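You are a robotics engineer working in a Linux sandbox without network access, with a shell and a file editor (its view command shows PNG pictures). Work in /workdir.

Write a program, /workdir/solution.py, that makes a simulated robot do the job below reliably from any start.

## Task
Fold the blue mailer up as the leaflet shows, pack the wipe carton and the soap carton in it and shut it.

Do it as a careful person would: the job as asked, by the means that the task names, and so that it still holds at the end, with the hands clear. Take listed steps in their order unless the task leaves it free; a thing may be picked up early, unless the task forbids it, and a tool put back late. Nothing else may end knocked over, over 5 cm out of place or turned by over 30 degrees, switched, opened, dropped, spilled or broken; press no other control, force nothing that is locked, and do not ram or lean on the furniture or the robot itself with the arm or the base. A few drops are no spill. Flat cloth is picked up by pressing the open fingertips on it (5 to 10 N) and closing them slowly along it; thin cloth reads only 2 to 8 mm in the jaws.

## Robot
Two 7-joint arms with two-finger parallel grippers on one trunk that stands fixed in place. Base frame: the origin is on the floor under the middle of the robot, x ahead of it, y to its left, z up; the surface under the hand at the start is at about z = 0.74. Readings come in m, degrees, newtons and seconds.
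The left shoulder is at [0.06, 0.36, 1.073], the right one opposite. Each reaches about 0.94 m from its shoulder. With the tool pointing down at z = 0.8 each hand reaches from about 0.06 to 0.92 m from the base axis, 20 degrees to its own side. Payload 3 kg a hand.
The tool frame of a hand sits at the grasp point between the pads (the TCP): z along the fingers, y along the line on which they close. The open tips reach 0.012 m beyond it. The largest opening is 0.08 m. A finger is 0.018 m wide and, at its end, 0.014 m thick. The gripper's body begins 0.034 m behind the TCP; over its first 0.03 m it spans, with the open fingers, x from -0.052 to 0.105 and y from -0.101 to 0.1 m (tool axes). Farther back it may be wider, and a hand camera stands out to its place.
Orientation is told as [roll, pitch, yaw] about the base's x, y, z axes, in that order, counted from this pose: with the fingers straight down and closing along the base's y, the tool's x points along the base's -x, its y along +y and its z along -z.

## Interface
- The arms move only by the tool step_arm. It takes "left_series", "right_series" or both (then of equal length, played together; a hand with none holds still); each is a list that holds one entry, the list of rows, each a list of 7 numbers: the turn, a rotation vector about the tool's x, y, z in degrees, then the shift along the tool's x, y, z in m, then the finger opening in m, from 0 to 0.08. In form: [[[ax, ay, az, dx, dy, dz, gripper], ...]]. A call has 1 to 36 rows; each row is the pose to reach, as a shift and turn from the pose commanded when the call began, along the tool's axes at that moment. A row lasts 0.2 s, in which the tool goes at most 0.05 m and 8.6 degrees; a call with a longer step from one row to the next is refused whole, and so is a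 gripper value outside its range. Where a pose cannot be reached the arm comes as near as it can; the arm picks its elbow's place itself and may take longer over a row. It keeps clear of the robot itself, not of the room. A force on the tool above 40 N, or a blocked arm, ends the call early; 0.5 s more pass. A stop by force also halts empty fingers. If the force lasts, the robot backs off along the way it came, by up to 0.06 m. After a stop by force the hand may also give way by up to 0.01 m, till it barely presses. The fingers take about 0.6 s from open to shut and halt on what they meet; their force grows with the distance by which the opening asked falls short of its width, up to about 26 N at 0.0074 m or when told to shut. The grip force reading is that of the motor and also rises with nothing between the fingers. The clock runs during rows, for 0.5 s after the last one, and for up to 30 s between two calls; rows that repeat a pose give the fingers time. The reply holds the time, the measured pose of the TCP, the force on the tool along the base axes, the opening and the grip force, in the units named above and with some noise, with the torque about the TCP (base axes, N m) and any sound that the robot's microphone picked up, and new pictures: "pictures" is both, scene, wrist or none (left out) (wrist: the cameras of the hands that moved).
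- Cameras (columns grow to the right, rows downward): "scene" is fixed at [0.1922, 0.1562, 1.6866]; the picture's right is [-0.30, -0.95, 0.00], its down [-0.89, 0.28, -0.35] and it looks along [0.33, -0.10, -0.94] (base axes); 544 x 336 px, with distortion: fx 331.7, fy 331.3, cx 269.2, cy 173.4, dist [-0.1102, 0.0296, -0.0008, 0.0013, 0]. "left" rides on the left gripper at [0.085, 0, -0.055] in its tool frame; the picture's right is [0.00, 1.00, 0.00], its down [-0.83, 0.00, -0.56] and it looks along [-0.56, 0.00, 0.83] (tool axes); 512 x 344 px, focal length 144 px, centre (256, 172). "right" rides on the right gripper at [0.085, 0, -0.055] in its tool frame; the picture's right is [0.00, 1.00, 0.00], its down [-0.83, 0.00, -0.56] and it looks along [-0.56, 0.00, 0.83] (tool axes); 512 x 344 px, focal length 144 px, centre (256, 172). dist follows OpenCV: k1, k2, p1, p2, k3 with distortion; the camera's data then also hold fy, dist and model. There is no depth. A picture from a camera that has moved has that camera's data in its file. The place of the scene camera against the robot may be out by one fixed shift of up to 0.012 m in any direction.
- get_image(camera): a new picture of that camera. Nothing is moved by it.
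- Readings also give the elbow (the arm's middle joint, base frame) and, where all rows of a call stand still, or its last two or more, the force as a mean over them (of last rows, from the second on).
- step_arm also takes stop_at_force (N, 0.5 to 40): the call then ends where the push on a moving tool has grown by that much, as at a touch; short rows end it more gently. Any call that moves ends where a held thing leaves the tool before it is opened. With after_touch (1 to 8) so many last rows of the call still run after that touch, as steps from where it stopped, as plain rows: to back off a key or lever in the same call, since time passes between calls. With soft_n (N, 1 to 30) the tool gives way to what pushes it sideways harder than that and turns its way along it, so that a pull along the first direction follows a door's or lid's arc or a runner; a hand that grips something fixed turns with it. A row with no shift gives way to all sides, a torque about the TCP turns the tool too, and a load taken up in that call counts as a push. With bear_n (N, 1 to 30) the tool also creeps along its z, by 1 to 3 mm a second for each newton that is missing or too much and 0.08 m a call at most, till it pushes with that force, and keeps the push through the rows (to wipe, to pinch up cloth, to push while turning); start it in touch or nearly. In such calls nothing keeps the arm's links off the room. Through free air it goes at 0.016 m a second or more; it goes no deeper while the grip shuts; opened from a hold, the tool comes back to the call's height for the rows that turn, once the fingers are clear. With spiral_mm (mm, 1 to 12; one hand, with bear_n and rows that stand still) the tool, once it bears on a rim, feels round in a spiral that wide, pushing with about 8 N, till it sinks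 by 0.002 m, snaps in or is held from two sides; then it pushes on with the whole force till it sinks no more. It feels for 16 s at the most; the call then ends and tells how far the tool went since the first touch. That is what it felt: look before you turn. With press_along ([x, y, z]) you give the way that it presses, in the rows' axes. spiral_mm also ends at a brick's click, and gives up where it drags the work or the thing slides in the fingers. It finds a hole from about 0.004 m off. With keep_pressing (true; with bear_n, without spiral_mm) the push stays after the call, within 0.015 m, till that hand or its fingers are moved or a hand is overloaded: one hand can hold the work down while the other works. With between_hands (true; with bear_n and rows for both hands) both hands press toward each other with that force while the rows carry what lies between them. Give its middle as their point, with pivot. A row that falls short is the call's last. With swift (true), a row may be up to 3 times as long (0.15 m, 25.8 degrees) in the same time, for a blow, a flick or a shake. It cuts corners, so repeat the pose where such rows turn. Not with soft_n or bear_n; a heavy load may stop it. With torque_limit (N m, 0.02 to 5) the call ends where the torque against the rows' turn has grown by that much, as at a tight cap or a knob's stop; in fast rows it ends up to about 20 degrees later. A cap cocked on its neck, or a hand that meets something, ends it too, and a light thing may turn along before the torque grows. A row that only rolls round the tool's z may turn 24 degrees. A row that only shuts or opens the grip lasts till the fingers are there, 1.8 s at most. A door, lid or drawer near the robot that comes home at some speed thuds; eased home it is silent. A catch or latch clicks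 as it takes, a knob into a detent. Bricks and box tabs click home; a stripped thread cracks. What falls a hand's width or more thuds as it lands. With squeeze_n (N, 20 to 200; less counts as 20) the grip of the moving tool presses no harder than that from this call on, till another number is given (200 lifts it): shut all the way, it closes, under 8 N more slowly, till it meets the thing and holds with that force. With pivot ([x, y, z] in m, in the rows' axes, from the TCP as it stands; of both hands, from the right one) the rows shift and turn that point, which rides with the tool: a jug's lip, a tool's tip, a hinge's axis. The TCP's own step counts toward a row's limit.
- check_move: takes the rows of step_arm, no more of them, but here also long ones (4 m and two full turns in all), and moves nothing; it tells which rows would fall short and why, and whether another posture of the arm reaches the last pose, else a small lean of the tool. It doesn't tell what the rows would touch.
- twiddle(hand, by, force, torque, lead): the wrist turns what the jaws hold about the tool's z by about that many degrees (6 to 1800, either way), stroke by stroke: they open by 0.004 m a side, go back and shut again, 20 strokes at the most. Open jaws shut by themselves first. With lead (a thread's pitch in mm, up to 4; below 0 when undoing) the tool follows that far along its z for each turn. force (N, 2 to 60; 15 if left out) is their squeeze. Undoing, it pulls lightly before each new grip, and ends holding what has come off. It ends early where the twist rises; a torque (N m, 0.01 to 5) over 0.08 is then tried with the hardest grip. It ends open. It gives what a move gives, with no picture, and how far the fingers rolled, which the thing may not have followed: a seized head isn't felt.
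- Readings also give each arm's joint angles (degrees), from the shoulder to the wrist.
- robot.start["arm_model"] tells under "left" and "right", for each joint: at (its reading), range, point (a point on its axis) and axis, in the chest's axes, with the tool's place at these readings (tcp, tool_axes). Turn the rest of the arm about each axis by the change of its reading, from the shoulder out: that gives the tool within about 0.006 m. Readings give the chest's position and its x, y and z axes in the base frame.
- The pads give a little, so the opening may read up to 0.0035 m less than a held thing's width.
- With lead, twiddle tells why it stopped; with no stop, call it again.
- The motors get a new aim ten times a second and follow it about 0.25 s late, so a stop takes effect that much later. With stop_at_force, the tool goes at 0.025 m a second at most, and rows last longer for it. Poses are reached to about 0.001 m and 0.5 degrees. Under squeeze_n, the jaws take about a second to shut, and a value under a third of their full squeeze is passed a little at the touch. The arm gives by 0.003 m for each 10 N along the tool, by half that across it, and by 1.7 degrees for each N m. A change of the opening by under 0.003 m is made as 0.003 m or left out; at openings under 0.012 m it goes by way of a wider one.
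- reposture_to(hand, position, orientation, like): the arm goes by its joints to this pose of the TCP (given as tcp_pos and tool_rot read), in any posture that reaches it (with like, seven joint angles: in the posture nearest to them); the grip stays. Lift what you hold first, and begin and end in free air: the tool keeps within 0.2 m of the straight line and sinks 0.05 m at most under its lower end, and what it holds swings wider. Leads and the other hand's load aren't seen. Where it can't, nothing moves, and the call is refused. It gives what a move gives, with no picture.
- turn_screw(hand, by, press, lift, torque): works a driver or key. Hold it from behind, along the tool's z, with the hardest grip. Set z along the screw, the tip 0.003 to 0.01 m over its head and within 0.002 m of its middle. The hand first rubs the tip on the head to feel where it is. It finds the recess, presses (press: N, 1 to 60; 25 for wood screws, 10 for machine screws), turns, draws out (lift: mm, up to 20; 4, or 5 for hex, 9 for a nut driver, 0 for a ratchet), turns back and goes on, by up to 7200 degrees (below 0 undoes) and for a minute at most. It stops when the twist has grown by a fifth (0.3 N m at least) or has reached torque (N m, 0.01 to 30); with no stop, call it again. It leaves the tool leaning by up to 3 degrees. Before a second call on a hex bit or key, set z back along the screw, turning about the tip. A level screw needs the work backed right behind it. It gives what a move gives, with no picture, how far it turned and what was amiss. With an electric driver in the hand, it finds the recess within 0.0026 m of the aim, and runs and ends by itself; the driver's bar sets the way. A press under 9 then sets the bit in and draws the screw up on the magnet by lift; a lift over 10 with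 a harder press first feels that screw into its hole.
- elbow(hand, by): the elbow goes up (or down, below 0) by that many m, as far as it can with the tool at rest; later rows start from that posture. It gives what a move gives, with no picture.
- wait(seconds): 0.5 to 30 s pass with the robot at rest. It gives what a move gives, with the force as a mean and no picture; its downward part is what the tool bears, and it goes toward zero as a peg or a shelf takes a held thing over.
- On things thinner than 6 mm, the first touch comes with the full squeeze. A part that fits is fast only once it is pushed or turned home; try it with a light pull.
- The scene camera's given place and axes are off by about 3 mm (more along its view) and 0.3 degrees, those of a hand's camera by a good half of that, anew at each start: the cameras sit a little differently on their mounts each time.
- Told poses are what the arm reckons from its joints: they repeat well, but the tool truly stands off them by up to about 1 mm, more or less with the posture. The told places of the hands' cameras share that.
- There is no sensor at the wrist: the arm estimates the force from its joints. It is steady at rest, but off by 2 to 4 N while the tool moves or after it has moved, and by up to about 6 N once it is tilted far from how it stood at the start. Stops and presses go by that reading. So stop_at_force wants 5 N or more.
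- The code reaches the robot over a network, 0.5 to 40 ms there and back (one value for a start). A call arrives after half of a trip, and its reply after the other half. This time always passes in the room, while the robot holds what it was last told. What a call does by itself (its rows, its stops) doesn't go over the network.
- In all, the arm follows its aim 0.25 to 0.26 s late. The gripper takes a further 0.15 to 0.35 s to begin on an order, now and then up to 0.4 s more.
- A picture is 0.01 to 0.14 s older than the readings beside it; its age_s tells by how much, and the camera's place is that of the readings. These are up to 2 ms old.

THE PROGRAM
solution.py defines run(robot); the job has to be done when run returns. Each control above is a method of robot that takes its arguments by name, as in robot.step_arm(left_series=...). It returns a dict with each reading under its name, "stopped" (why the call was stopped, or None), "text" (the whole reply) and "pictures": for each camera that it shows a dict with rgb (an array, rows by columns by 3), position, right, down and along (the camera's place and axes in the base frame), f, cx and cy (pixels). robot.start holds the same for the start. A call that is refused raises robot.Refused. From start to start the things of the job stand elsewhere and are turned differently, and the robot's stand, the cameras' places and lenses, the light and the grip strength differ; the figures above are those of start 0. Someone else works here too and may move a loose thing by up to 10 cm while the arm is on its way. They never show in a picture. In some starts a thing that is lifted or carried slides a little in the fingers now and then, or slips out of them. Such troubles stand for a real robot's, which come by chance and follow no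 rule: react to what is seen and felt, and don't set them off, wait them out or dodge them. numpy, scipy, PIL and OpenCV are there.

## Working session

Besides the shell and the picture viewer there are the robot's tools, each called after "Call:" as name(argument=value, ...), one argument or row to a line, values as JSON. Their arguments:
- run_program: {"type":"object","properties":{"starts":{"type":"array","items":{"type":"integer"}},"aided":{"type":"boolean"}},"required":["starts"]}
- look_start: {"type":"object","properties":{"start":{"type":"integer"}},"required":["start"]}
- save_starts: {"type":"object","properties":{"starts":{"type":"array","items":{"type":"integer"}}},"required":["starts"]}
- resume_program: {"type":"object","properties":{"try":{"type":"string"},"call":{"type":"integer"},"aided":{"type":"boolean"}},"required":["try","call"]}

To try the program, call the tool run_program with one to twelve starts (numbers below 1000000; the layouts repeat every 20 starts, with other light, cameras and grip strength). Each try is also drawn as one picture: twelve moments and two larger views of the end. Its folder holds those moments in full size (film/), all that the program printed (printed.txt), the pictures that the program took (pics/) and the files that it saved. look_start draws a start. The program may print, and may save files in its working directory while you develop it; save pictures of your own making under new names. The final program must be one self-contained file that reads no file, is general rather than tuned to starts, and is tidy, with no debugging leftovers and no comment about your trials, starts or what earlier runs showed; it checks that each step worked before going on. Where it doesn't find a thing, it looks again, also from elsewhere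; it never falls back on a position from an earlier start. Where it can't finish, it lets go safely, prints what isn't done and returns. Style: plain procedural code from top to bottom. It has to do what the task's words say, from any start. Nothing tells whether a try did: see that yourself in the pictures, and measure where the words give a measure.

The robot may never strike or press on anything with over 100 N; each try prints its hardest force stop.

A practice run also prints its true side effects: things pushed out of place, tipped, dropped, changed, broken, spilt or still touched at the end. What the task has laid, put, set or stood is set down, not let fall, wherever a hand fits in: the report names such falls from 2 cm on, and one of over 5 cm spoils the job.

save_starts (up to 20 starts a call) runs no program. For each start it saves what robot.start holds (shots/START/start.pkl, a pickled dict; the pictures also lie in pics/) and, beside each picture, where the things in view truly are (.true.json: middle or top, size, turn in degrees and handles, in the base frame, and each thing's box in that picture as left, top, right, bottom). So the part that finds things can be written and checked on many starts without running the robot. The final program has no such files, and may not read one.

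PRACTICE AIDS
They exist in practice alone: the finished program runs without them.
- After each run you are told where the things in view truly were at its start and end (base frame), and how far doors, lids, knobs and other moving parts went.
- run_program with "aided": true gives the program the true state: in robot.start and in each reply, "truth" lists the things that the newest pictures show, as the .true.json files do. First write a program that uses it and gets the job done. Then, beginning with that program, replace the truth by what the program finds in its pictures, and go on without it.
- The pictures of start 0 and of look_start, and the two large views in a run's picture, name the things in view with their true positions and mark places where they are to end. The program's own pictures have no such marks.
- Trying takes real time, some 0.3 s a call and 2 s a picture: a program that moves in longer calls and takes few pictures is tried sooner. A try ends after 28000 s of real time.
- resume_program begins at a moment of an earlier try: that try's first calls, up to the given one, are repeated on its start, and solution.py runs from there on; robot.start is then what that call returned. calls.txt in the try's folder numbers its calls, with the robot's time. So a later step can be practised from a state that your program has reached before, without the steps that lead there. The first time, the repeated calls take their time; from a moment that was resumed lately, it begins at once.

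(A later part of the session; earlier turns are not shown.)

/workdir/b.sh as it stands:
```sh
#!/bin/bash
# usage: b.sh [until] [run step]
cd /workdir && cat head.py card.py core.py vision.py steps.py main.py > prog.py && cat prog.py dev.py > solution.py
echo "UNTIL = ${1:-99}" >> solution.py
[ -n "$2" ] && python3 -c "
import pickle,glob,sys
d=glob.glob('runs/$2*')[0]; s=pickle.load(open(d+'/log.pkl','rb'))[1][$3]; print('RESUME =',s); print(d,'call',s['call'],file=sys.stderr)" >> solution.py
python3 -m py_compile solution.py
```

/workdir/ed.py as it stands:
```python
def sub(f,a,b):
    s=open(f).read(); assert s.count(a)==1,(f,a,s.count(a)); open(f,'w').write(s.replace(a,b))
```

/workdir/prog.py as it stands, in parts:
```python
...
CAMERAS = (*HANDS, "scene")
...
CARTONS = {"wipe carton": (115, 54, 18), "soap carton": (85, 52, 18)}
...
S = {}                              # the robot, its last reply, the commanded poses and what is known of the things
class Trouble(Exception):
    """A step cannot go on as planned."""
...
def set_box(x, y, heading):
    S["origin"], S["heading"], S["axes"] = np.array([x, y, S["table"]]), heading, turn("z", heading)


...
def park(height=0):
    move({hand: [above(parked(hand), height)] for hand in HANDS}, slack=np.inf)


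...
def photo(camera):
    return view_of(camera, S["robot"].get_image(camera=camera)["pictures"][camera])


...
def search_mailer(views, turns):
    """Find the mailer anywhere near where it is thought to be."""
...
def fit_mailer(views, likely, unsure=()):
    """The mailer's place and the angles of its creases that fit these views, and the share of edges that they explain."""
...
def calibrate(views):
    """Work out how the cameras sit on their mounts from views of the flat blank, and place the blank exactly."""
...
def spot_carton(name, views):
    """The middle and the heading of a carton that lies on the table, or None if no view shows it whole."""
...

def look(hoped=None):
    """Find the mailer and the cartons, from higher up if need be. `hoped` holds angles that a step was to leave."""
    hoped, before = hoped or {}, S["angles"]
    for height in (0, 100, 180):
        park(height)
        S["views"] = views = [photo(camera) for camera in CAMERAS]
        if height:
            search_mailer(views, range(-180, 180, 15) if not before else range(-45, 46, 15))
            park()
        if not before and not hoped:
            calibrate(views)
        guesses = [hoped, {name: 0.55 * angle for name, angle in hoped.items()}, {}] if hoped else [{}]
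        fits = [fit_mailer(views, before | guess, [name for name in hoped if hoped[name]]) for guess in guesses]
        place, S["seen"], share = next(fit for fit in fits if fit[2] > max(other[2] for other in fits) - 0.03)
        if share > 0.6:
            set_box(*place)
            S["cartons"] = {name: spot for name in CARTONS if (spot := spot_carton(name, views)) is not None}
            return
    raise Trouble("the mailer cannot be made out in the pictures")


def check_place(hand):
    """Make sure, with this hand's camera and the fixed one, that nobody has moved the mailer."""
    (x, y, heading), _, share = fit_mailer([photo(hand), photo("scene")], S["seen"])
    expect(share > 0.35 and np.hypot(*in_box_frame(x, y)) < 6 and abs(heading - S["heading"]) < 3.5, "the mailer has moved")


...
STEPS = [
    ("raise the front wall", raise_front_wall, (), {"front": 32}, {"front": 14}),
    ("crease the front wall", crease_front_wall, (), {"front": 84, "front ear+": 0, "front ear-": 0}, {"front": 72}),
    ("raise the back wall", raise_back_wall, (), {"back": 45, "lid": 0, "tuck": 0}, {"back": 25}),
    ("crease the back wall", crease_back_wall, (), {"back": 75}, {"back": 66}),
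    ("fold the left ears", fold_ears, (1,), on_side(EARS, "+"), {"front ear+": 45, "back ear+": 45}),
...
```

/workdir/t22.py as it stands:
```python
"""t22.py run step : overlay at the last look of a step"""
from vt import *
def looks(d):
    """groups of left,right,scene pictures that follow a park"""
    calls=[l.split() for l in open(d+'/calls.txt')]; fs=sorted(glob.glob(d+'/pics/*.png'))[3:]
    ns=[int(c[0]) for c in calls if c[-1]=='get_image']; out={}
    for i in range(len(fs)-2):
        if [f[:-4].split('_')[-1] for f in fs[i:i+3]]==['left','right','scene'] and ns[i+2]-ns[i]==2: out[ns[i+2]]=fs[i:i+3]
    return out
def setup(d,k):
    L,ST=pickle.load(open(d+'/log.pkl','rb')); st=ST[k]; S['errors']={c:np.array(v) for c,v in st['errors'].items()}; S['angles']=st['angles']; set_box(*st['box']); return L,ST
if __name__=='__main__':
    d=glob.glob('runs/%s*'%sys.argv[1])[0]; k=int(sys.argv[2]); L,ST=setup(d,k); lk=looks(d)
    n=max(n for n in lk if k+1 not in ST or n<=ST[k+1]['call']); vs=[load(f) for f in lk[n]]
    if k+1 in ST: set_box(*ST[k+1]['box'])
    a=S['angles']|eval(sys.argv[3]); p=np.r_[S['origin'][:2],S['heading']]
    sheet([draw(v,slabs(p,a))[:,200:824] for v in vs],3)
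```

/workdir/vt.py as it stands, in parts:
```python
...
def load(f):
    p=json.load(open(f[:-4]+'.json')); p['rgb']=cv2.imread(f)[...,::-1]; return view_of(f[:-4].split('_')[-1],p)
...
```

View /workdir/v/a.png

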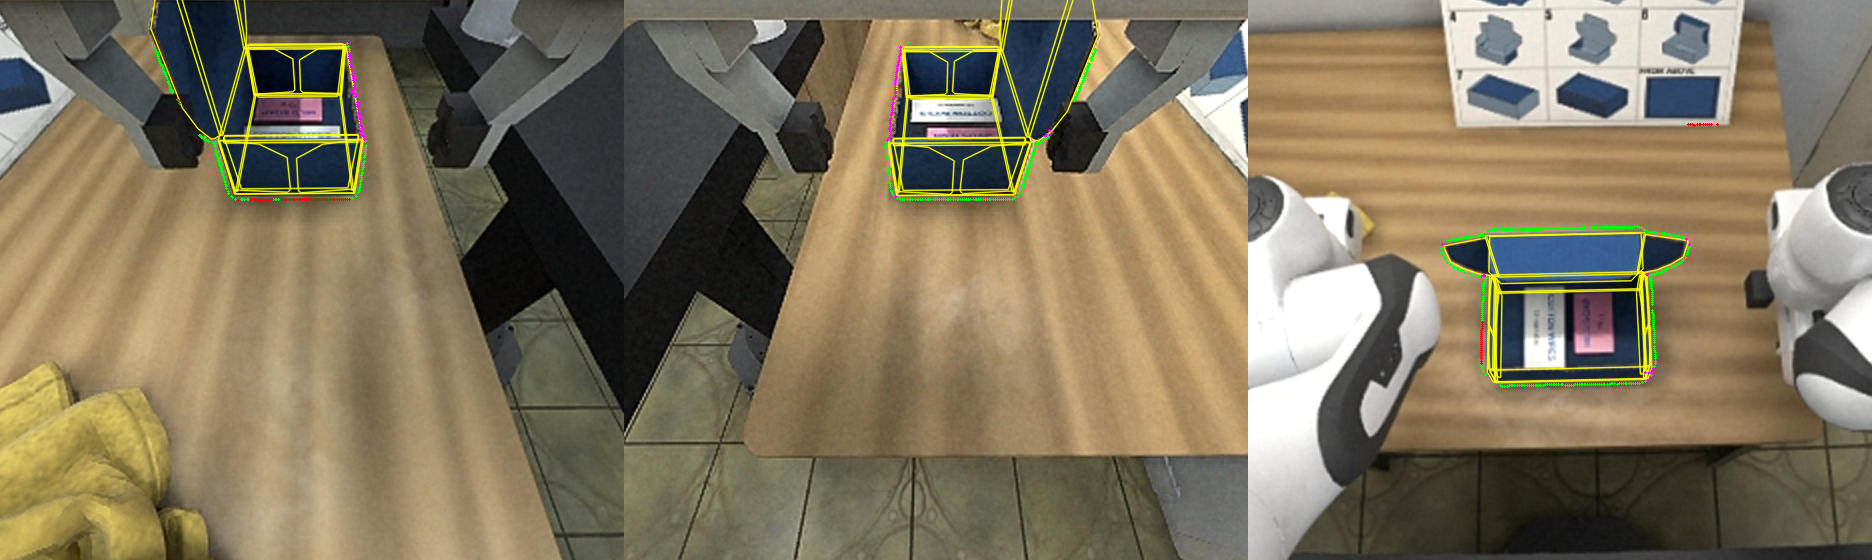

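```bash
cd /workdir && python3 - <<'E'
from ed import sub
s=open('vision.py').read()
a=s.index('def look(hoped=None):'); b=s.index('def check_place')
s=s[:a]+'''def judge_folds(views, hoped):
    """The fit with the hoped-for angles, unless other angles of those creases explain the views clearly better."""
    fits = [fit_mailer(views, S["angles"] | hoped)]
    for guess in (hoped, {name: 0.55 * angle for name, angle in hoped.items()}, {}) if hoped else ():
        fits.append(fit_mailer(views, S["angles"] | guess, [name for name in hoped if hoped[name]]))
    return next(fit for fit in fits if fit[2] > max(other[2] for other in fits) - 0.03)


def look(hoped=None):
    """Find the mailer and the cartons, from higher up if need be. `hoped` holds angles that a step was to leave."""
    hoped = hoped or {}
    first = 160 if hoped.get("tuck") else 0   # from lower down a bent tuck flap is out of view
    for height in (first, 100, 180):
        park(height)
        S["views"] = views = [photo(camera) for camera in CAMERAS]
        if height != first:
            search_mailer(views, range(-45, 46, 15) if S["angles"] else range(-180, 180, 15))
        if height:
            park()
        if not S["angles"] and not hoped:
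            calibrate(views)
        place, S["seen"], share = judge_folds(views, hoped)
        if share > 0.6:
            set_box(*place)
            S["cartons"] = {name: spot for name in CARTONS if (spot := spot_carton(name, views)) is not None}
            return
    raise Trouble("the mailer cannot be made out in the pictures")


'''+s[b:]
open('vision.py','w').write(s)
E
./b.sh; cat > t23.py <<'E'
"""positive and negative test of the step checks on stored pictures"""
import os; os.environ['OMP_NUM_THREADS']=os.environ['OPENBLAS_NUM_THREADS']='1'
from t22 import *
import collections, multiprocessing
G={}; exec(open('prog.py').read(),G); STEPS=G['STEPS']
def work(d):
    cv2.setNumThreads(1)
    L,ST=pickle.load(open(d+'/log.pkl','rb')); lk=looks(d); out=[]
    for k in ST:
        hoped,least=STEPS[k][3:]
        if not hoped or (len(sys.argv)>2 and k not in eval(sys.argv[2])): continue
        for kind,n in (('after',max(n for n in lk if k+1 not in ST or n<=ST[k+1]['call'])),('before',max(n for n in lk if n<=ST[k]['call']))):
            setup(d,k)
            if kind=='after' and k+1 in ST: set_box(*ST[k+1]['box'])
            _,a,q=judge_folds([load(f) for f in lk[n]],hoped)
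            for name in least:
                if name in a: out.append(((k,name,least[name],kind),a[name],d[5:8]+d[14:]))
    return out
R=collections.defaultdict(list)
for o in multiprocessing.Pool(2).map(work,sorted(glob.glob('runs/'+sys.argv[1]))):
    for k,v,d in o: R[k].append((round(v),d))
for k in sorted(R): v=sorted(R[k]); print(k,v[:2] if k[3]=='after' else v[-2:],'med',v[len(v)//2][0])
E
time python3 t23.py '06[034]*'
```

```text
(0, 'front', 14, 'after') [(26, '063232'), (27, '060220')] med 28
(0, 'front', 14, 'before') [(1, '063237'), (1, '064248')] med 0
(1, 'front', 72, 'after') [(83, '063234'), (84, '060230')] med 85
(1, 'front', 72, 'before') [(29, '064255'), (30, '063236')] med 28
(2, 'back', 25, 'after') [(42, '060222'), (42, '064255')] med 44
(2, 'back', 25, 'before') [(1, '063239'), (1, '064239')] med 0
(3, 'back', 66, 'after') [(77, '060220'), (77, '060222')] med 77
(3, 'back', 66, 'before') [(45, '060220'), (45, '063236')] med 44
(4, 'back ear+', 45, 'after') [(84, '063236'), (86, '063239')] med 88
(4, 'back ear+', 45, 'before') [(0, '064249'), (1, '063232')] med 0
(4, 'front ear+', 45, 'after') [(80, '063233'), (81, '063232')] med 86
(4, 'front ear+', 45, 'before') [(0, '064239'), (0, '064244')] med -1
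(5, 'back ear-', 45, 'after') [(85, '063236'), (86, '060231')] med 88
(5, 'back ear-', 45, 'before') [(0, '064249'), (1, '063239')] med 0
(5, 'front ear-', 45, 'after') [(82, '063236'), (83, '060231')] med 86
(5, 'front ear-', 45, 'before') [(0, '060220'), (0, '063232')] med -1
(6, 'outer-', 78, 'after') [(88, '063233'), (88, '063236')] med 89
(6, 'outer-', 78, 'before') [(4, '063236'), (4, '063239')] med 3
(7, 'outer+', 78, 'after') [(87, '060223'), (88, '060222')] med 89
(7, 'outer+', 78, 'before') [(3, '064249'), (3, '064255')] med 3
(10, 'tuck', 60, 'after') [(90, '063232'), (90, '063233')] med 91
(10, 'tuck', 60, 'before') [(91, '063236'), (171, '064255')] med 2
(11, 'wing+', 60, 'after') [(90, '060223'), (90, '063232')] med 96
(11, 'wing+', 60, 'before') [(2, '064244'), (2, '064248')] med 1
(12, 'wing-', 60, 'after') [(80, '060231'), (90, '060225')] med 96
(12, 'wing-', 60, 'before') [(2, '064239'), (2, '064249')] med 1
(13, 'lid', 86, 'after') [(89, '060223'), (90, '060220')] med 90
(13, 'lid', 86, 'before') [(-1, '060223'), (-1, '063236')] med -2
real	8m33.457s
user	16m25.942s
sys	0m1.718s
```

Call:
run_program(
  starts=[241,260,262,263,265,266,267,270,271,272,274,276],
  aided=true,
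)

```text
start 241: the program ran to its end; ended at 756 s after 349 calls; force stops 0; side effects: none; picture: runs/065_start241/film.png
truly, at the start (base frame, m): blue mailer middle [0.437, -0.04, 0.741], turned -78.0 degrees; wipe carton middle [0.692, 0.226, 0.749], turned 105.0 degrees; blue mailer inside top [0.441, -0.039, 0.743], turned -78.0 degrees; soap carton middle [0.655, -0.265, 0.749], turned 4.0 degrees; blue mailer left lid wing middle [0.6, 0.112, 0.741], turned to 0.0 degrees (shut 90.0, open 0.0); blue mailer right inner wall middle [0.479, -0.24, 0.741], turned to 0.0 degrees (shut 90.0, open 0.0); blue mailer right wall top middle [0.472, -0.206, 0.741], turned to 0.0 degrees (shut 90.0, open 0.0); blue mailer right back ear middle [0.556, -0.147, 0.741], turned to 0.0 degrees (shut 90.0, open 0.0); blue mailer tuck flap middle [0.711, 0.018, 0.741], turned to -0.0 degrees (shut 90.0, open 0.0); blue mailer left back ear middle [0.503, 0.105, 0.741], turned to 0.0 degrees (shut 90.0, open 0.0); blue mailer right outer wall middle [0.465, -0.172, 0.741], turned to 0.0 degrees (shut 90.0, open 0.0); blue mailer lid middle [0.622, -0.001, 0.741], turned to -0.0 degrees (shut 90.0, open 0.0); blue mailer right lid wing middle [0.647, -0.114, 0.741], turned to 0.0 degrees (shut 90.0, open 0.0); yellow t-shirt middle [0.571, 0.4, 0.772], its own corners (two of the hem, then the upper outer ends) [[0.492, 0.395, 0.741], [0.564, 0.404, 0.741], [0.62, 0.301, 0.741], [0.516, 0.476, 0.741]], the middle of its top edge [0.655, 0.377, 0.745], 20% lying open; mailer leaflet middle [0.881, -0.04, 0.873], turned -91.0 degrees; blue mailer back wall middle [0.531, -0.02, 0.741], turned to -0.0 degrees (shut 90.0, open 0.0)
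truly, at the end (base frame, m): blue mailer left wall top middle [0.433, 0.096, 0.805], turned to 88.8 degrees (shut 90.0, open 0.0); blue mailer right wall top middle [0.432, -0.105, 0.805], turned to 88.4 degrees (shut 90.0, open 0.0); blue mailer left outer wall middle [0.433, 0.099, 0.773], turned to 89.6 degrees (shut 90.0, open 0.0); blue mailer right outer wall middle [0.432, -0.108, 0.773], turned to 89.6 degrees (shut 90.0, open 0.0); blue mailer left lid wing middle [0.433, 0.087, 0.779], turned to 89.9 degrees (shut 90.0, open 0.0); blue mailer left inner wall middle [0.433, 0.092, 0.774], turned to 90.6 degrees (shut 90.0, open 0.0); blue mailer right inner wall middle [0.432, -0.101, 0.774], turned to 90.9 degrees (shut 90.0, open 0.0); yellow t-shirt middle [0.571, 0.4, 0.772], its own corners (two of the hem, then the upper outer ends) [[0.492, 0.395, 0.741], [0.564, 0.404, 0.741], [0.62, 0.301, 0.741], [0.516, 0.476, 0.741]], the middle of its top edge [0.655, 0.377, 0.745], 20% lying open; blue mailer lid middle [0.433, -0.005, 0.802], turned to 90.6 degrees (shut 90.0, open 0.0); blue mailer tuck flap middle [0.372, -0.004, 0.772], turned to 90.8 degrees (shut 90.0, open 0.0); blue mailer back wall middle [0.496, -0.005, 0.773], turned to 91.2 degrees (shut 90.0, open 0.0); blue mailer front wall middle [0.368, -0.004, 0.773], turned to 89.2 degrees (shut 90.0, open 0.0)
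truly, parts that move: blue mailer left lid wing turns from 90 (shut) to 0 (open) degrees: 0 at the start, 0 to 154.8 on the way, 89.9 at the end; blue mailer right inner wall turns from 90 (shut) to 0 (open) degrees: 0 at the start, 0 to 107 on the way, 90.9 at the end; blue mailer right wall top turns from 90 (shut) to 0 (open) degrees: 0 at the start, -0.3 to 95.3 on the way, 88.4 at the end; blue mailer right back ear turns from 90 (shut) to 0 (open) degrees: 0 at the start, -1.2 to 143.9 on the way, 89.6 at the end; blue mailer tuck flap turns from 90 (shut) to 0 (open) degrees: -0 at the start, -1.5 to 155 on the way, 90.8 at the end; blue mailer left back ear turns from 90 (shut) to 0 (open) degrees: 0 at the start, -3 to 143.3 on the way, 89.6 at the end; blue mailer right outer wall turns from 90 (shut) to 0 (open) degrees: 0 at the start, 0 to 89.9 on the way, 89.6 at the end; blue mailer lid turns from 90 (shut) to 0 (open) degrees: -0 at the start, -3.4 to 90.6 on the way, 90.6 at the end
Trying to raise the front wall: it found no way there; nothing moved
slid -0.5 slid -1.0 The mailer is folded, packed and shut.
lid 90.6 90.6

start 260: the program ran to its end; ended at 851 s after 399 calls; force stops 0; side effects: none; picture: runs/065_start260/film.png
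truly, at the start (base frame, m): blue mailer middle [0.433, 0.154, 0.741], turned -115.0 degrees; wipe carton middle [0.698, 0.298, 0.749], turned -179.0 degrees; blue mailer inside top [0.437, 0.152, 0.743], turned -115.0 degrees; soap carton middle [0.604, -0.175, 0.749], turned -128.0 degrees; blue mailer left front ear middle [0.401, 0.31, 0.741], turned to -0.0 degrees (shut 90.0, open 0.0); blue mailer left inner wall middle [0.518, 0.339, 0.741], turned to 0.0 degrees (shut 90.0, open 0.0); blue mailer left wall top middle [0.504, 0.308, 0.741], turned to 0.0 degrees (shut 90.0, open 0.0); blue mailer left outer wall middle [0.489, 0.276, 0.741], turned to 0.0 degrees (shut 90.0, open 0.0); yellow t-shirt middle [0.571, 0.5, 0.772], its own corners (two of the hem, then the upper outer ends) [[0.492, 0.495, 0.741], [0.564, 0.504, 0.741], [0.62, 0.401, 0.741], [0.516, 0.576, 0.741]], the middle of its top edge [0.655, 0.477, 0.745], 20% lying open; blue mailer right lid wing middle [0.558, -0.031, 0.741], turned to 0.0 degrees (shut 90.0, open 0.0); blue mailer front wall middle [0.346, 0.193, 0.741], turned to 0.0 degrees (shut 90.0, open 0.0); blue mailer left back ear middle [0.572, 0.231, 0.741], turned to 0.0 degrees (shut 90.0, open 0.0); blue mailer right back ear middle [0.465, -0.003, 0.741], turned to 0.0 degrees (shut 90.0, open 0.0); blue mailer tuck flap middle [0.687, 0.037, 0.741], turned to -0.0 degrees (shut 90.0, open 0.0); blue mailer lid middle [0.605, 0.074, 0.741], turned to -0.0 degrees (shut 90.0, open 0.0); blue mailer back wall middle [0.52, 0.114, 0.741], turned to -0.0 degrees (shut 90.0, open 0.0)
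truly, at the end (base frame, m): blue mailer right wall top middle [0.426, -0.101, 0.805], turned to 87.2 degrees (shut 90.0, open 0.0); blue mailer left wall top middle [0.425, 0.1, 0.805], turned to 90.0 degrees (shut 90.0, open 0.0); blue mailer right outer wall middle [0.426, -0.104, 0.773], turned to 89.6 degrees (shut 90.0, open 0.0); blue mailer left outer wall middle [0.425, 0.103, 0.773], turned to 89.6 degrees (shut 90.0, open 0.0); blue mailer right inner wall middle [0.426, -0.097, 0.774], turned to 92.1 degrees (shut 90.0, open 0.0); blue mailer left inner wall middle [0.425, 0.096, 0.773], turned to 89.4 degrees (shut 90.0, open 0.0); blue mailer lid middle [0.426, -0.001, 0.803], turned to 90.0 degrees (shut 90.0, open 0.0); blue mailer front wall middle [0.361, -0.001, 0.773], turned to 89.3 degrees (shut 90.0, open 0.0); yellow t-shirt middle [0.571, 0.5, 0.772], its own corners (two of the hem, then the upper outer ends) [[0.492, 0.495, 0.741], [0.564, 0.504, 0.741], [0.62, 0.401, 0.741], [0.516, 0.576, 0.741]], the middle of its top edge [0.655, 0.477, 0.745], 20% lying open
truly, parts that move: blue mailer left front ear turns from 90 (shut) to 0 (open) degrees: -0 at the start, -12 to 142.7 on the way, 89.6 at the end; blue mailer left inner wall turns from 90 (shut) to 0 (open) degrees: 0 at the start, 0 to 104.3 on the way, 89.4 at the end; blue mailer left wall top turns from 90 (shut) to 0 (open) degrees: 0 at the start, -0.2 to 98 on the way, 90 at the end; blue mailer left outer wall turns from 90 (shut) to 0 (open) degrees: 0 at the start, 0 to 89.8 on the way, 89.6 at the end; blue mailer right lid wing turns from 90 (shut) to 0 (open) degrees: 0 at the start, 0 to 156.6 on the way, 90.8 at the end; blue mailer front wall turns from 90 (shut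) to 0 (open) degrees: 0 at the start, 0 to 142 on the way, 89.3 at the end; blue mailer left back ear turns from 90 (shut) to 0 (open) degrees: 0 at the start, -1.2 to 143.4 on the way, 89.6 at the end; blue mailer right back ear turns from 90 (shut) to 0 (open) degrees: 0 at the start, -2.6 to 144.2 on the way, 89.6 at the end
slid -1.5 slid 1.0 The mailer is folded, packed and shut.
lid 90.0 90.0

start 262: the program ran to its end; ended at 633 s after 312 calls; force stops 0; side effects: parcel wipes broken; picture: runs/065_start262/film.png
truly, at the start (base frame, m): blue mailer middle [0.413, 0.049, 0.741], turned -89.0 degrees; wipe carton middle [0.625, 0.256, 0.749], turned 4.0 degrees; blue mailer inside top [0.417, 0.049, 0.743], turned -89.0 degrees; soap carton middle [0.554, -0.228, 0.749], turned -51.0 degrees; blue mailer right back ear middle [0.509, -0.079, 0.741], turned to 0.0 degrees (shut 90.0, open 0.0); blue mailer right lid wing middle [0.605, -0.065, 0.741], turned to 0.0 degrees (shut 90.0, open 0.0); blue mailer right inner wall middle [0.415, -0.155, 0.741], turned to 0.0 degrees (shut 90.0, open 0.0); blue mailer right wall top middle [0.415, -0.121, 0.741], turned to 0.0 degrees (shut 90.0, open 0.0); blue mailer left lid wing middle [0.603, 0.166, 0.741], turned to 0.0 degrees (shut 90.0, open 0.0); blue mailer left back ear middle [0.506, 0.178, 0.741], turned to 0.0 degrees (shut 90.0, open 0.0); blue mailer right outer wall middle [0.414, -0.086, 0.741], turned to 0.0 degrees (shut 90.0, open 0.0); yellow t-shirt middle [0.521, 0.449, 0.772], its own corners (two of the hem, then the upper outer ends) [[0.442, 0.445, 0.741], [0.514, 0.453, 0.741], [0.57, 0.351, 0.741], [0.466, 0.526, 0.741]], the middle of its top edge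 [0.605, 0.427, 0.745], 20% lying open; blue mailer left inner wall middle [0.411, 0.253, 0.741], turned to 0.0 degrees (shut 90.0, open 0.0); blue mailer left wall top middle [0.412, 0.219, 0.741], turned to 0.0 degrees (shut 90.0, open 0.0); blue mailer left outer wall middle [0.412, 0.184, 0.741], turned to 0.0 degrees (shut 90.0, open 0.0); blue mailer lid middle [0.603, 0.051, 0.741], turned to 0.0 degrees (shut 90.0, open 0.0)
truly, at the end (base frame, m): blue mailer middle [0.427, -0.004, 0.741], turned -89.0 degrees; wipe carton middle [0.625, 0.256, 0.749], turned 5.0 degrees; blue mailer inside top [0.431, -0.004, 0.743], turned -89.0 degrees; soap carton middle [0.554, -0.228, 0.749], turned -51.0 degrees; blue mailer right lid wing middle [0.494, -0.118, 0.868], turned to -0.0 degrees (shut 90.0, open 0.0); blue mailer left lid wing middle [0.49, 0.113, 0.868], turned to 1.1 degrees (shut 90.0, open 0.0); blue mailer left wall top middle [0.425, 0.096, 0.805], turned to 88.9 degrees (shut 90.0, open 0.0); blue mailer right wall top middle [0.428, -0.104, 0.805], turned to 88.2 degrees (shut 90.0, open 0.0); blue mailer left outer wall middle [0.425, 0.1, 0.773], turned to 89.6 degrees (shut 90.0, open 0.0); blue mailer right outer wall middle [0.428, -0.107, 0.773], turned to 89.6 degrees (shut 90.0, open 0.0); blue mailer left inner wall middle [0.426, 0.093, 0.774], turned to 90.5 degrees (shut 90.0, open 0.0); blue mailer right inner wall middle [0.428, -0.1, 0.774], turned to 91.2 degrees (shut 90.0, open 0.0); blue mailer tuck flap middle [0.492, -0.003, 0.957], turned to 1.3 degrees (shut 90.0, open 0.0); blue mailer lid middle [0.492, -0.003, 0.867], turned to 0.4 degrees (shut 90.0, open 0.0); yellow t-shirt middle [0.521, 0.449, 0.772], its own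 corners (two of the hem, then the upper outer ends) [[0.442, 0.445, 0.741], [0.514, 0.453, 0.741], [0.57, 0.351, 0.741], [0.466, 0.526, 0.741]], the middle of its top edge [0.605, 0.427, 0.745], 20% lying open; blue mailer front wall middle [0.363, -0.005, 0.773], turned to 89.7 degrees (shut 90.0, open 0.0)
truly, parts that move: blue mailer right back ear turns from 90 (shut) to 0 (open) degrees: 0 at the start, -1.2 to 143.8 on the way, 89.6 at the end; blue mailer right lid wing turns from 90 (shut) to 0 (open) degrees: 0 at the start, 0 to 0 on the way, -0 at the end; blue mailer right inner wall turns from 90 (shut) to 0 (open) degrees: 0 at the start, 0 to 110.8 on the way, 91.2 at the end; blue mailer right wall top turns from 90 (shut) to 0 (open) degrees: 0 at the start, -0.4 to 97.3 on the way, 88.2 at the end; blue mailer left lid wing turns from 90 (shut) to 0 (open) degrees: 0 at the start, 0 to 6.4 on the way, 1.1 at the end; blue mailer left back ear turns from 90 (shut) to 0 (open) degrees: 0 at the start, -3.2 to 144.3 on the way, 89.6 at the end; blue mailer right outer wall turns from 90 (shut) to 0 (open) degrees: 0 at the start, 0 to 90.5 on the way, 89.6 at the end; blue mailer left inner wall turns from 90 (shut) to 0 (open) degrees: 0 at the start, 0 to 110 on the way, 90.5 at the end
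 !252 heard: crack
Trying to pack the wipe carton: the wipe carton is not in the hand
Trying to pack the wipe carton: the wipe carton is not in the hand
Trying to pack the wipe carton: the wipe carton is not in the hand
Trying to pack the wipe carton: the wipe carton is not in the hand
Stopped: it did not work in four tries. Not done: pack the wipe carton, pack the soap carton, bend the tuck flap, bend the left wing, bend the right wing, shut the lid.
lid 0.4 0.4

start 263: the program ran to its end; ended at 829 s after 383 calls; force stops 0; side effects: none; picture: runs/065_start263/film.png
truly, at the start (base frame, m): blue mailer middle [0.379, -0.013, 0.741], turned -94.0 degrees; wipe carton middle [0.594, 0.216, 0.749], turned -157.0 degrees; blue mailer inside top [0.383, -0.013, 0.743], turned -94.0 degrees; soap carton middle [0.636, -0.252, 0.749], turned 11.0 degrees; yellow t-shirt middle [0.521, 0.4, 0.772], its own corners (two of the hem, then the upper outer ends) [[0.442, 0.395, 0.741], [0.514, 0.404, 0.741], [0.57, 0.301, 0.741], [0.466, 0.476, 0.741]], the middle of its top edge [0.605, 0.377, 0.745], 20% lying open; blue mailer right lid wing middle [0.562, -0.14, 0.741], turned to 0.0 degrees (shut 90.0, open 0.0); blue mailer left inner wall middle [0.392, 0.191, 0.741], turned to 0.0 degrees (shut 90.0, open 0.0); blue mailer left back ear middle [0.481, 0.11, 0.741], turned to 0.0 degrees (shut 90.0, open 0.0); blue mailer left lid wing middle [0.577, 0.09, 0.741], turned to 0.0 degrees (shut 90.0, open 0.0); blue mailer left wall top middle [0.39, 0.157, 0.741], turned to 0.0 degrees (shut 90.0, open 0.0); blue mailer right back ear middle [0.465, -0.147, 0.741], turned to 0.0 degrees (shut 90.0, open 0.0); blue mailer left outer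 wall middle [0.388, 0.122, 0.741], turned to 0.0 degrees (shut 90.0, open 0.0); blue mailer lid middle [0.568, -0.025, 0.741], turned to -0.0 degrees (shut 90.0, open 0.0); mailer leaflet middle [0.829, -0.037, 0.873], turned -90.0 degrees; blue mailer tuck flap middle [0.658, -0.03, 0.741], turned to -0.0 degrees (shut 90.0, open 0.0); blue mailer back wall middle [0.475, -0.019, 0.741], turned to -0.0 degrees (shut 90.0, open 0.0)
truly, at the end (base frame, m): blue mailer middle [0.428, 0.001, 0.741], turned -90.0 degrees; blue mailer right wall top middle [0.429, -0.1, 0.805], turned to 88.8 degrees (shut 90.0, open 0.0); blue mailer left wall top middle [0.427, 0.101, 0.805], turned to 89.7 degrees (shut 90.0, open 0.0); blue mailer right outer wall middle [0.429, -0.103, 0.773], turned to 89.6 degrees (shut 90.0, open 0.0); blue mailer left outer wall middle [0.427, 0.104, 0.773], turned to 89.6 degrees (shut 90.0, open 0.0); blue mailer right inner wall middle [0.429, -0.096, 0.774], turned to 90.6 degrees (shut 90.0, open 0.0); blue mailer left lid wing middle [0.427, 0.092, 0.779], turned to 90.5 degrees (shut 90.0, open 0.0); blue mailer left inner wall middle [0.427, 0.097, 0.774], turned to 89.6 degrees (shut 90.0, open 0.0); yellow t-shirt middle [0.521, 0.4, 0.772], its own corners (two of the hem, then the upper outer ends) [[0.442, 0.395, 0.741], [0.514, 0.404, 0.741], [0.57, 0.301, 0.741], [0.466, 0.476, 0.741]], the middle of its top edge [0.605, 0.377, 0.745], 20% lying open; blue mailer lid middle [0.428, 0.001, 0.802], turned to 90.8 degrees (shut 90.0, open 0.0); blue mailer tuck flap middle [0.367, 0.0, 0.772], turned to 90.3 degrees (shut 90.0, open 0.0); blue mailer front wall middle [0.364, 0.0, 0.773], turned to 89.3 degrees (shut 90.0, open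 0.0); blue mailer back wall middle [0.491, 0.001, 0.773], turned to 91.1 degrees (shut 90.0, open 0.0); folded yellow t-shirt middle [0.548, 0.661, 0.771], turned -89.0 degrees
truly, parts that move: blue mailer right lid wing turns from 90 (shut) to 0 (open) degrees: 0 at the start, 0 to 155.5 on the way, 90.5 at the end; blue mailer left inner wall turns from 90 (shut) to 0 (open) degrees: 0 at the start, 0 to 103.2 on the way, 89.6 at the end; blue mailer left back ear turns from 90 (shut) to 0 (open) degrees: 0 at the start, -3 to 143.3 on the way, 89.6 at the end; blue mailer left lid wing turns from 90 (shut) to 0 (open) degrees: 0 at the start, 0 to 155.6 on the way, 90.5 at the end; blue mailer left wall top turns from 90 (shut) to 0 (open) degrees: 0 at the start, -0.3 to 98 on the way, 89.7 at the end; blue mailer right back ear turns from 90 (shut) to 0 (open) degrees: 0 at the start, -1.2 to 144.3 on the way, 89.6 at the end; blue mailer left outer wall turns from 90 (shut) to 0 (open) degrees: 0 at the start, 0 to 90.4 on the way, 89.6 at the end; blue mailer lid turns from 90 (shut) to 0 (open) degrees: -0 at the start, -3.9 to 90.8 on the way, 90.8 at the end
slid 2.0 slid 1.0 The mailer is folded, packed and shut.
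lid 90.8 90.8

start 265: the program ran to its end; ended at 808 s after 387 calls; force stops 1, the hardest at 40 N; side effects: none; picture: runs/065_start265/film.png
truly, at the start (base frame, m): blue mailer middle [0.448, 0.064, 0.741], turned -94.0 degrees; wipe carton middle [0.629, 0.271, 0.749], turned -6.0 degrees; blue mailer inside top [0.452, 0.063, 0.743], turned -94.0 degrees; soap carton middle [0.682, -0.211, 0.749], turned -59.0 degrees; blue mailer right lid wing middle [0.63, -0.065, 0.741], turned to 0.0 degrees (shut 90.0, open 0.0); blue mailer right back ear middle [0.533, -0.071, 0.741], turned to 0.0 degrees (shut 90.0, open 0.0); blue mailer left inner wall middle [0.462, 0.267, 0.741], turned to 0.0 degrees (shut 90.0, open 0.0); blue mailer left wall top middle [0.459, 0.233, 0.741], turned to 0.0 degrees (shut 90.0, open 0.0); blue mailer left outer wall middle [0.457, 0.198, 0.741], turned to 0.0 degrees (shut 90.0, open 0.0); blue mailer left front ear middle [0.362, 0.198, 0.741], turned to -0.0 degrees (shut 90.0, open 0.0); blue mailer left back ear middle [0.551, 0.186, 0.741], turned to 0.0 degrees (shut 90.0, open 0.0); blue mailer right inner wall middle [0.434, -0.14, 0.741], turned to 0.0 degrees (shut 90.0, open 0.0); blue mailer right wall top middle [0.436, -0.106, 0.741], turned to 0.0 degrees (shut 90.0, open 0.0); blue mailer right outer wall middle [0.439, -0.071, 0.741], turned to 0.0 degrees (shut 90.0, open 0.0); blue mailer lid middle [0.637, 0.051, 0.741], turned to 0.0 degrees (shut 90.0, open 0.0); yellow t-shirt middle [0.571, 0.449, 0.772], its own corners (two of the hem, then the upper outer ends) [[0.492, 0.445, 0.741], [0.564, 0.453, 0.741], [0.62, 0.351, 0.741], [0.516, 0.526, 0.741]], the middle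 of its top edge [0.655, 0.427, 0.745], 20% lying open
truly, at the end (base frame, m): blue mailer left wall top middle [0.425, 0.101, 0.805], turned to 89.9 degrees (shut 90.0, open 0.0); blue mailer right wall top middle [0.427, -0.099, 0.805], turned to 88.1 degrees (shut 90.0, open 0.0); blue mailer left outer wall middle [0.425, 0.104, 0.773], turned to 89.6 degrees (shut 90.0, open 0.0); blue mailer right outer wall middle [0.427, -0.103, 0.773], turned to 89.6 degrees (shut 90.0, open 0.0); blue mailer right inner wall middle [0.427, -0.095, 0.774], turned to 91.3 degrees (shut 90.0, open 0.0); blue mailer left inner wall middle [0.425, 0.097, 0.774], turned to 89.5 degrees (shut 90.0, open 0.0); blue mailer left lid wing middle [0.425, 0.093, 0.779], turned to 90.6 degrees (shut 90.0, open 0.0); blue mailer lid middle [0.426, 0.001, 0.802], turned to 90.9 degrees (shut 90.0, open 0.0); yellow t-shirt middle [0.571, 0.449, 0.772], its own corners (two of the hem, then the upper outer ends) [[0.492, 0.445, 0.741], [0.564, 0.453, 0.741], [0.62, 0.351, 0.741], [0.516, 0.526, 0.741]], the middle of its top edge [0.655, 0.427, 0.745], 20% lying open; blue mailer front wall middle [0.362, 0.0, 0.773], turned to 89.2 degrees (shut 90.0, open 0.0)
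truly, parts that move: blue mailer right lid wing turns from 90 (shut) to 0 (open) degrees: 0 at the start, 0 to 154.6 on the way, 89.5 at the end; blue mailer right back ear turns from 90 (shut) to 0 (open) degrees: 0 at the start, -1.2 to 143.5 on the way, 89.6 at the end; blue mailer left inner wall turns from 90 (shut) to 0 (open) degrees: 0 at the start, 0 to 101.1 on the way, 89.5 at the end; blue mailer left wall top turns from 90 (shut) to 0 (open) degrees: 0 at the start, -0.3 to 98.8 on the way, 89.9 at the end; blue mailer left outer wall turns from 90 (shut) to 0 (open) degrees: 0 at the start, 0 to 90.4 on the way, 89.6 at the end; blue mailer left front ear turns from 90 (shut) to 0 (open) degrees: -0 at the start, -15.9 to 145.5 on the way, 89.6 at the end; blue mailer left back ear turns from 90 (shut) to 0 (open) degrees: 0 at the start, -3.3 to 143.6 on the way, 89.6 at the end; blue mailer right inner wall turns from 90 (shut) to 0 (open) degrees: 0 at the start, 0 to 110.9 on the way, 91.3 at the end
 !66 stopped in row 17 (right hand): F at 40 N 
slid -1.5 slid 1.5 The mailer is folded, packed and shut.
lid 90.9 90.9

start 266: the program ran to its end; ended at 798 s after 377 calls; force stops 0; side effects: none; picture: runs/065_start266/film.png
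truly, at the start (base frame, m): blue mailer middle [0.433, 0.148, 0.741], turned -119.0 degrees; wipe carton middle [0.678, 0.304, 0.749], turned -16.0 degrees; blue mailer inside top [0.436, 0.146, 0.743], turned -119.0 degrees; soap carton middle [0.684, -0.187, 0.749], turned 9.0 degrees; blue mailer right back ear middle [0.452, -0.01, 0.741], turned to 0.0 degrees (shut 90.0, open 0.0); blue mailer right lid wing middle [0.543, -0.046, 0.741], turned to 0.0 degrees (shut 90.0, open 0.0); blue mailer left wall top middle [0.516, 0.296, 0.741], turned to 0.0 degrees (shut 90.0, open 0.0); blue mailer left inner wall middle [0.533, 0.326, 0.741], turned to 0.0 degrees (shut 90.0, open 0.0); blue mailer left outer wall middle [0.499, 0.266, 0.741], turned to 0.0 degrees (shut 90.0, open 0.0); blue mailer right wall top middle [0.35, 0.0, 0.741], turned to 0.0 degrees (shut 90.0, open 0.0); blue mailer right outer wall middle [0.367, 0.031, 0.741], turned to 0.0 degrees (shut 90.0, open 0.0); blue mailer left front ear middle [0.414, 0.307, 0.741], turned to -0.0 degrees (shut 90.0, open 0.0); blue mailer right inner wall middle [0.333, -0.03, 0.741], turned to 0.0 degrees (shut 90.0, open 0.0); blue mailer lid middle [0.598, 0.056, 0.741], turned to -0.0 degrees (shut 90.0, open 0.0); blue mailer back wall middle [0.516, 0.102, 0.741], turned to -0.0 degrees (shut 90.0, open 0.0); yellow t-shirt middle [0.571, 0.5, 0.772], its own corners (two of the hem, then the upper outer ends) [[0.492, 0.495, 0.741], [0.564, 0.504, 0.741], [0.62, 0.401, 0.741], [0.516, 0.576, 0.741]], the middle of its top edge [0.655, 0.477, 0.745], 20% lying open
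truly, at the end (base frame, m): blue mailer right wall top middle [0.427, -0.101, 0.805], turned to 87.7 degrees (shut 90.0, open 0.0); blue mailer left wall top middle [0.426, 0.1, 0.805], turned to 88.9 degrees (shut 90.0, open 0.0); blue mailer right outer wall middle [0.427, -0.104, 0.773], turned to 89.6 degrees (shut 90.0, open 0.0); blue mailer left outer wall middle [0.426, 0.103, 0.773], turned to 89.6 degrees (shut 90.0, open 0.0); blue mailer right inner wall middle [0.427, -0.097, 0.774], turned to 91.7 degrees (shut 90.0, open 0.0); blue mailer left inner wall middle [0.426, 0.096, 0.774], turned to 90.4 degrees (shut 90.0, open 0.0); blue mailer lid middle [0.426, -0.001, 0.802], turned to 90.8 degrees (shut 90.0, open 0.0); blue mailer back wall middle [0.489, 0.0, 0.773], turned to 91.2 degrees (shut 90.0, open 0.0); blue mailer front wall middle [0.362, -0.001, 0.773], turned to 89.2 degrees (shut 90.0, open 0.0); yellow t-shirt middle [0.571, 0.5, 0.772], its own corners (two of the hem, then the upper outer ends) [[0.492, 0.495, 0.741], [0.564, 0.504, 0.741], [0.62, 0.401, 0.741], [0.516, 0.576, 0.741]], the middle of its top edge [0.655, 0.477, 0.745], 20% lying open
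truly, parts that move: blue mailer right back ear turns from 90 (shut) to 0 (open) degrees: 0 at the start, -3.1 to 143.2 on the way, 89.6 at the end; blue mailer right lid wing turns from 90 (shut) to 0 (open) degrees: 0 at the start, 0 to 154.8 on the way, 89.9 at the end; blue mailer left wall top turns from 90 (shut) to 0 (open) degrees: 0 at the start, -0.4 to 98 on the way, 88.9 at the end; blue mailer left inner wall turns from 90 (shut) to 0 (open) degrees: 0 at the start, 0 to 110.1 on the way, 90.4 at the end; blue mailer left outer wall turns from 90 (shut) to 0 (open) degrees: 0 at the start, 0 to 90.1 on the way, 89.6 at the end; blue mailer right wall top turns from 90 (shut) to 0 (open) degrees: 0 at the start, -0.4 to 89.7 on the way, 87.7 at the end; blue mailer right outer wall turns from 90 (shut) to 0 (open) degrees: 0 at the start, 0 to 89.9 on the way, 89.6 at the end; blue mailer left front ear turns from 90 (shut) to 0 (open) degrees: -0 at the start, -13.3 to 143.5 on the way, 89.6 at the end
slid 0.5 slid 2.5 The mailer is folded, packed and shut.
lid 90.8 90.8

start 267: the program ran to its end; ended at 823 s after 392 calls; force stops 0; side effects: none; picture: runs/065_start267/film.png
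truly, at the start (base frame, m): blue mailer middle [0.411, 0.022, 0.741], turned -90.0 degrees; wipe carton middle [0.592, 0.223, 0.749], turned -19.0 degrees; blue mailer inside top [0.415, 0.022, 0.743], turned -90.0 degrees; soap carton middle [0.639, -0.241, 0.749], turned 6.0 degrees; blue mailer left inner wall middle [0.411, 0.226, 0.741], turned to 0.0 degrees (shut 90.0, open 0.0); blue mailer left back ear middle [0.505, 0.151, 0.741], turned to 0.0 degrees (shut 90.0, open 0.0); blue mailer left wall top middle [0.411, 0.192, 0.741], turned to 0.0 degrees (shut 90.0, open 0.0); blue mailer left outer wall middle [0.411, 0.157, 0.741], turned to 0.0 degrees (shut 90.0, open 0.0); blue mailer right lid wing middle [0.602, -0.093, 0.741], turned to 0.0 degrees (shut 90.0, open 0.0); yellow t-shirt middle [0.521, 0.4, 0.772], its own corners (two of the hem, then the upper outer ends) [[0.442, 0.395, 0.741], [0.514, 0.404, 0.741], [0.57, 0.301, 0.741], [0.466, 0.476, 0.741]], the middle of its top edge [0.605, 0.377, 0.745], 20% lying open; blue mailer left lid wing middle [0.602, 0.138, 0.741], turned to 0.0 degrees (shut 90.0, open 0.0); mailer leaflet middle [0.832, -0.052, 0.873], turned -91.0 degrees; blue mailer right back ear middle [0.505, -0.106, 0.741], turned to 0.0 degrees (shut 90.0, open 0.0); blue mailer left front ear middle [0.317, 0.151, 0.741], turned to -0.0 degrees (shut 90.0, open 0.0); blue mailer back wall middle [0.507, 0.022, 0.741], turned to -0.0 degrees (shut 90.0, open 0.0); blue mailer lid middle [0.601, 0.022, 0.741], turned to 0.0 degrees (shut 90.0, open 0.0)
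truly, at the end (base frame, m): blue mailer right wall top middle [0.442, -0.113, 0.805], turned to 88.1 degrees (shut 90.0, open 0.0); blue mailer left wall top middle [0.438, 0.087, 0.805], turned to 89.5 degrees (shut 90.0, open 0.0); blue mailer right outer wall middle [0.442, -0.117, 0.773], turned to 89.6 degrees (shut 90.0, open 0.0); blue mailer left outer wall middle [0.438, 0.091, 0.773], turned to 89.6 degrees (shut 90.0, open 0.0); blue mailer right inner wall middle [0.442, -0.109, 0.774], turned to 91.2 degrees (shut 90.0, open 0.0); blue mailer left inner wall middle [0.438, 0.083, 0.774], turned to 89.9 degrees (shut 90.0, open 0.0); yellow t-shirt middle [0.521, 0.4, 0.772], its own corners (two of the hem, then the upper outer ends) [[0.442, 0.395, 0.741], [0.514, 0.404, 0.741], [0.57, 0.301, 0.741], [0.466, 0.476, 0.741]], the middle of its top edge [0.605, 0.377, 0.745], 20% lying open; blue mailer lid middle [0.44, -0.013, 0.802], turned to 90.9 degrees (shut 90.0, open 0.0); blue mailer front wall middle [0.375, -0.014, 0.773], turned to 89.2 degrees (shut 90.0, open 0.0); mailer leaflet middle [0.832, -0.052, 0.873], turned -91.0 degrees
truly, parts that move: blue mailer left inner wall turns from 90 (shut) to 0 (open) degrees: 0 at the start, 0 to 105.6 on the way, 89.9 at the end; blue mailer left back ear turns from 90 (shut) to 0 (open) degrees: 0 at the start, -3 to 143.7 on the way, 89.6 at the end; blue mailer left wall top turns from 90 (shut) to 0 (open) degrees: 0 at the start, -0.3 to 98.2 on the way, 89.5 at the end; blue mailer left outer wall turns from 90 (shut) to 0 (open) degrees: 0 at the start, 0 to 89.8 on the way, 89.6 at the end; blue mailer right lid wing turns from 90 (shut) to 0 (open) degrees: 0 at the start, 0 to 155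 on the way, 90.3 at the end; blue mailer left lid wing turns from 90 (shut) to 0 (open) degrees: 0 at the start, 0 to 156.5 on the way, 91 at the end; blue mailer right back ear turns from 90 (shut) to 0 (open) degrees: 0 at the start, -1.2 to 144.1 on the way, 89.6 at the end; blue mailer left front ear turns from 90 (shut) to 0 (open) degrees: -0 at the start, -15.7 to 144.4 on the way, 89.6 at the end
slid -1.0 Trying to pack the soap carton: the mailer has moved
Trying to pack the soap carton: the mailer has moved
slid 1.0 The mailer is folded, packed and shut.
lid 90.9 90.9

start 270: the program ran to its end; ended at 816 s after 377 calls; force stops 0; side effects: none; picture: runs/065_start270/film.png
truly, at the start (base frame, m): blue mailer middle [0.424, -0.037, 0.741], turned -87.0 degrees; wipe carton middle [0.615, 0.174, 0.749], turned -20.0 degrees; blue mailer inside top [0.428, -0.036, 0.743], turned -87.0 degrees; soap carton middle [0.552, -0.275, 0.749], turned 7.0 degrees; blue mailer right back ear middle [0.525, -0.16, 0.741], turned to 0.0 degrees (shut 90.0, open 0.0); blue mailer right inner wall middle [0.435, -0.241, 0.741], turned to 0.0 degrees (shut 90.0, open 0.0); blue mailer right wall top middle [0.433, -0.206, 0.741], turned to 0.0 degrees (shut 90.0, open 0.0); blue mailer right lid wing middle [0.621, -0.142, 0.741], turned to 0.0 degrees (shut 90.0, open 0.0); blue mailer right outer wall middle [0.431, -0.171, 0.741], turned to 0.0 degrees (shut 90.0, open 0.0); blue mailer left back ear middle [0.512, 0.097, 0.741], turned to 0.0 degrees (shut 90.0, open 0.0); blue mailer left lid wing middle [0.609, 0.088, 0.741], turned to 0.0 degrees (shut 90.0, open 0.0); blue mailer left inner wall middle [0.414, 0.167, 0.741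], turned to 0.0 degrees (shut 90.0, open 0.0); blue mailer left wall top middle [0.416, 0.133, 0.741], turned to 0.0 degrees (shut 90.0, open 0.0); blue mailer left outer wall middle [0.417, 0.098, 0.741], turned to 0.0 degrees (shut 90.0, open 0.0); blue mailer right front ear middle [0.337, -0.17, 0.741], turned to -0.0 degrees (shut 90.0, open 0.0); yellow t-shirt middle [0.521, 0.4, 0.772], its own corners (two of the hem, then the upper outer ends) [[0.442, 0.395, 0.741], [0.514, 0.404, 0.741], [0.57, 0.301, 0.741], [0.466, 0.476, 0.741]], the middle of its top edge [0.605, 0.377, 0.745], 20% lying open
truly, at the end (base frame, m): blue mailer right wall top middle [0.434, -0.09, 0.805], turned to 88.2 degrees (shut 90.0, open 0.0); blue mailer left wall top middle [0.435, 0.111, 0.805], turned to 89.4 degrees (shut 90.0, open 0.0); blue mailer right outer wall middle [0.434, -0.093, 0.773], turned to 89.6 degrees (shut 90.0, open 0.0); blue mailer left outer wall middle [0.435, 0.114, 0.773], turned to 89.6 degrees (shut 90.0, open 0.0); blue mailer right inner wall middle [0.434, -0.086, 0.774], turned to 91.2 degrees (shut 90.0, open 0.0); blue mailer left inner wall middle [0.435, 0.107, 0.774], turned to 90.0 degrees (shut 90.0, open 0.0); yellow t-shirt middle [0.521, 0.4, 0.772], its own corners (two of the hem, then the upper outer ends) [[0.442, 0.395, 0.741], [0.514, 0.404, 0.741], [0.57, 0.301, 0.741], [0.466, 0.476, 0.741]], the middle of its top edge [0.605, 0.377, 0.745], 20% lying open; blue mailer lid middle [0.435, 0.011, 0.802], turned to 90.9 degrees (shut 90.0, open 0.0); blue mailer front wall middle [0.37, 0.011, 0.773], turned to 89.3 degrees (shut 90.0, open 0.0); blue mailer back wall middle [0.498, 0.01, 0.773], turned to 91.2 degrees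 (shut 90.0, open 0.0); folded yellow t-shirt middle [0.548, 0.661, 0.771], turned -89.0 degrees; mailer leaflet middle [0.835, -0.057, 0.873], turned -92.0 degrees; folded yellow t-shirt middle [0.558, 0.665, 0.75], turned -91.0 degrees
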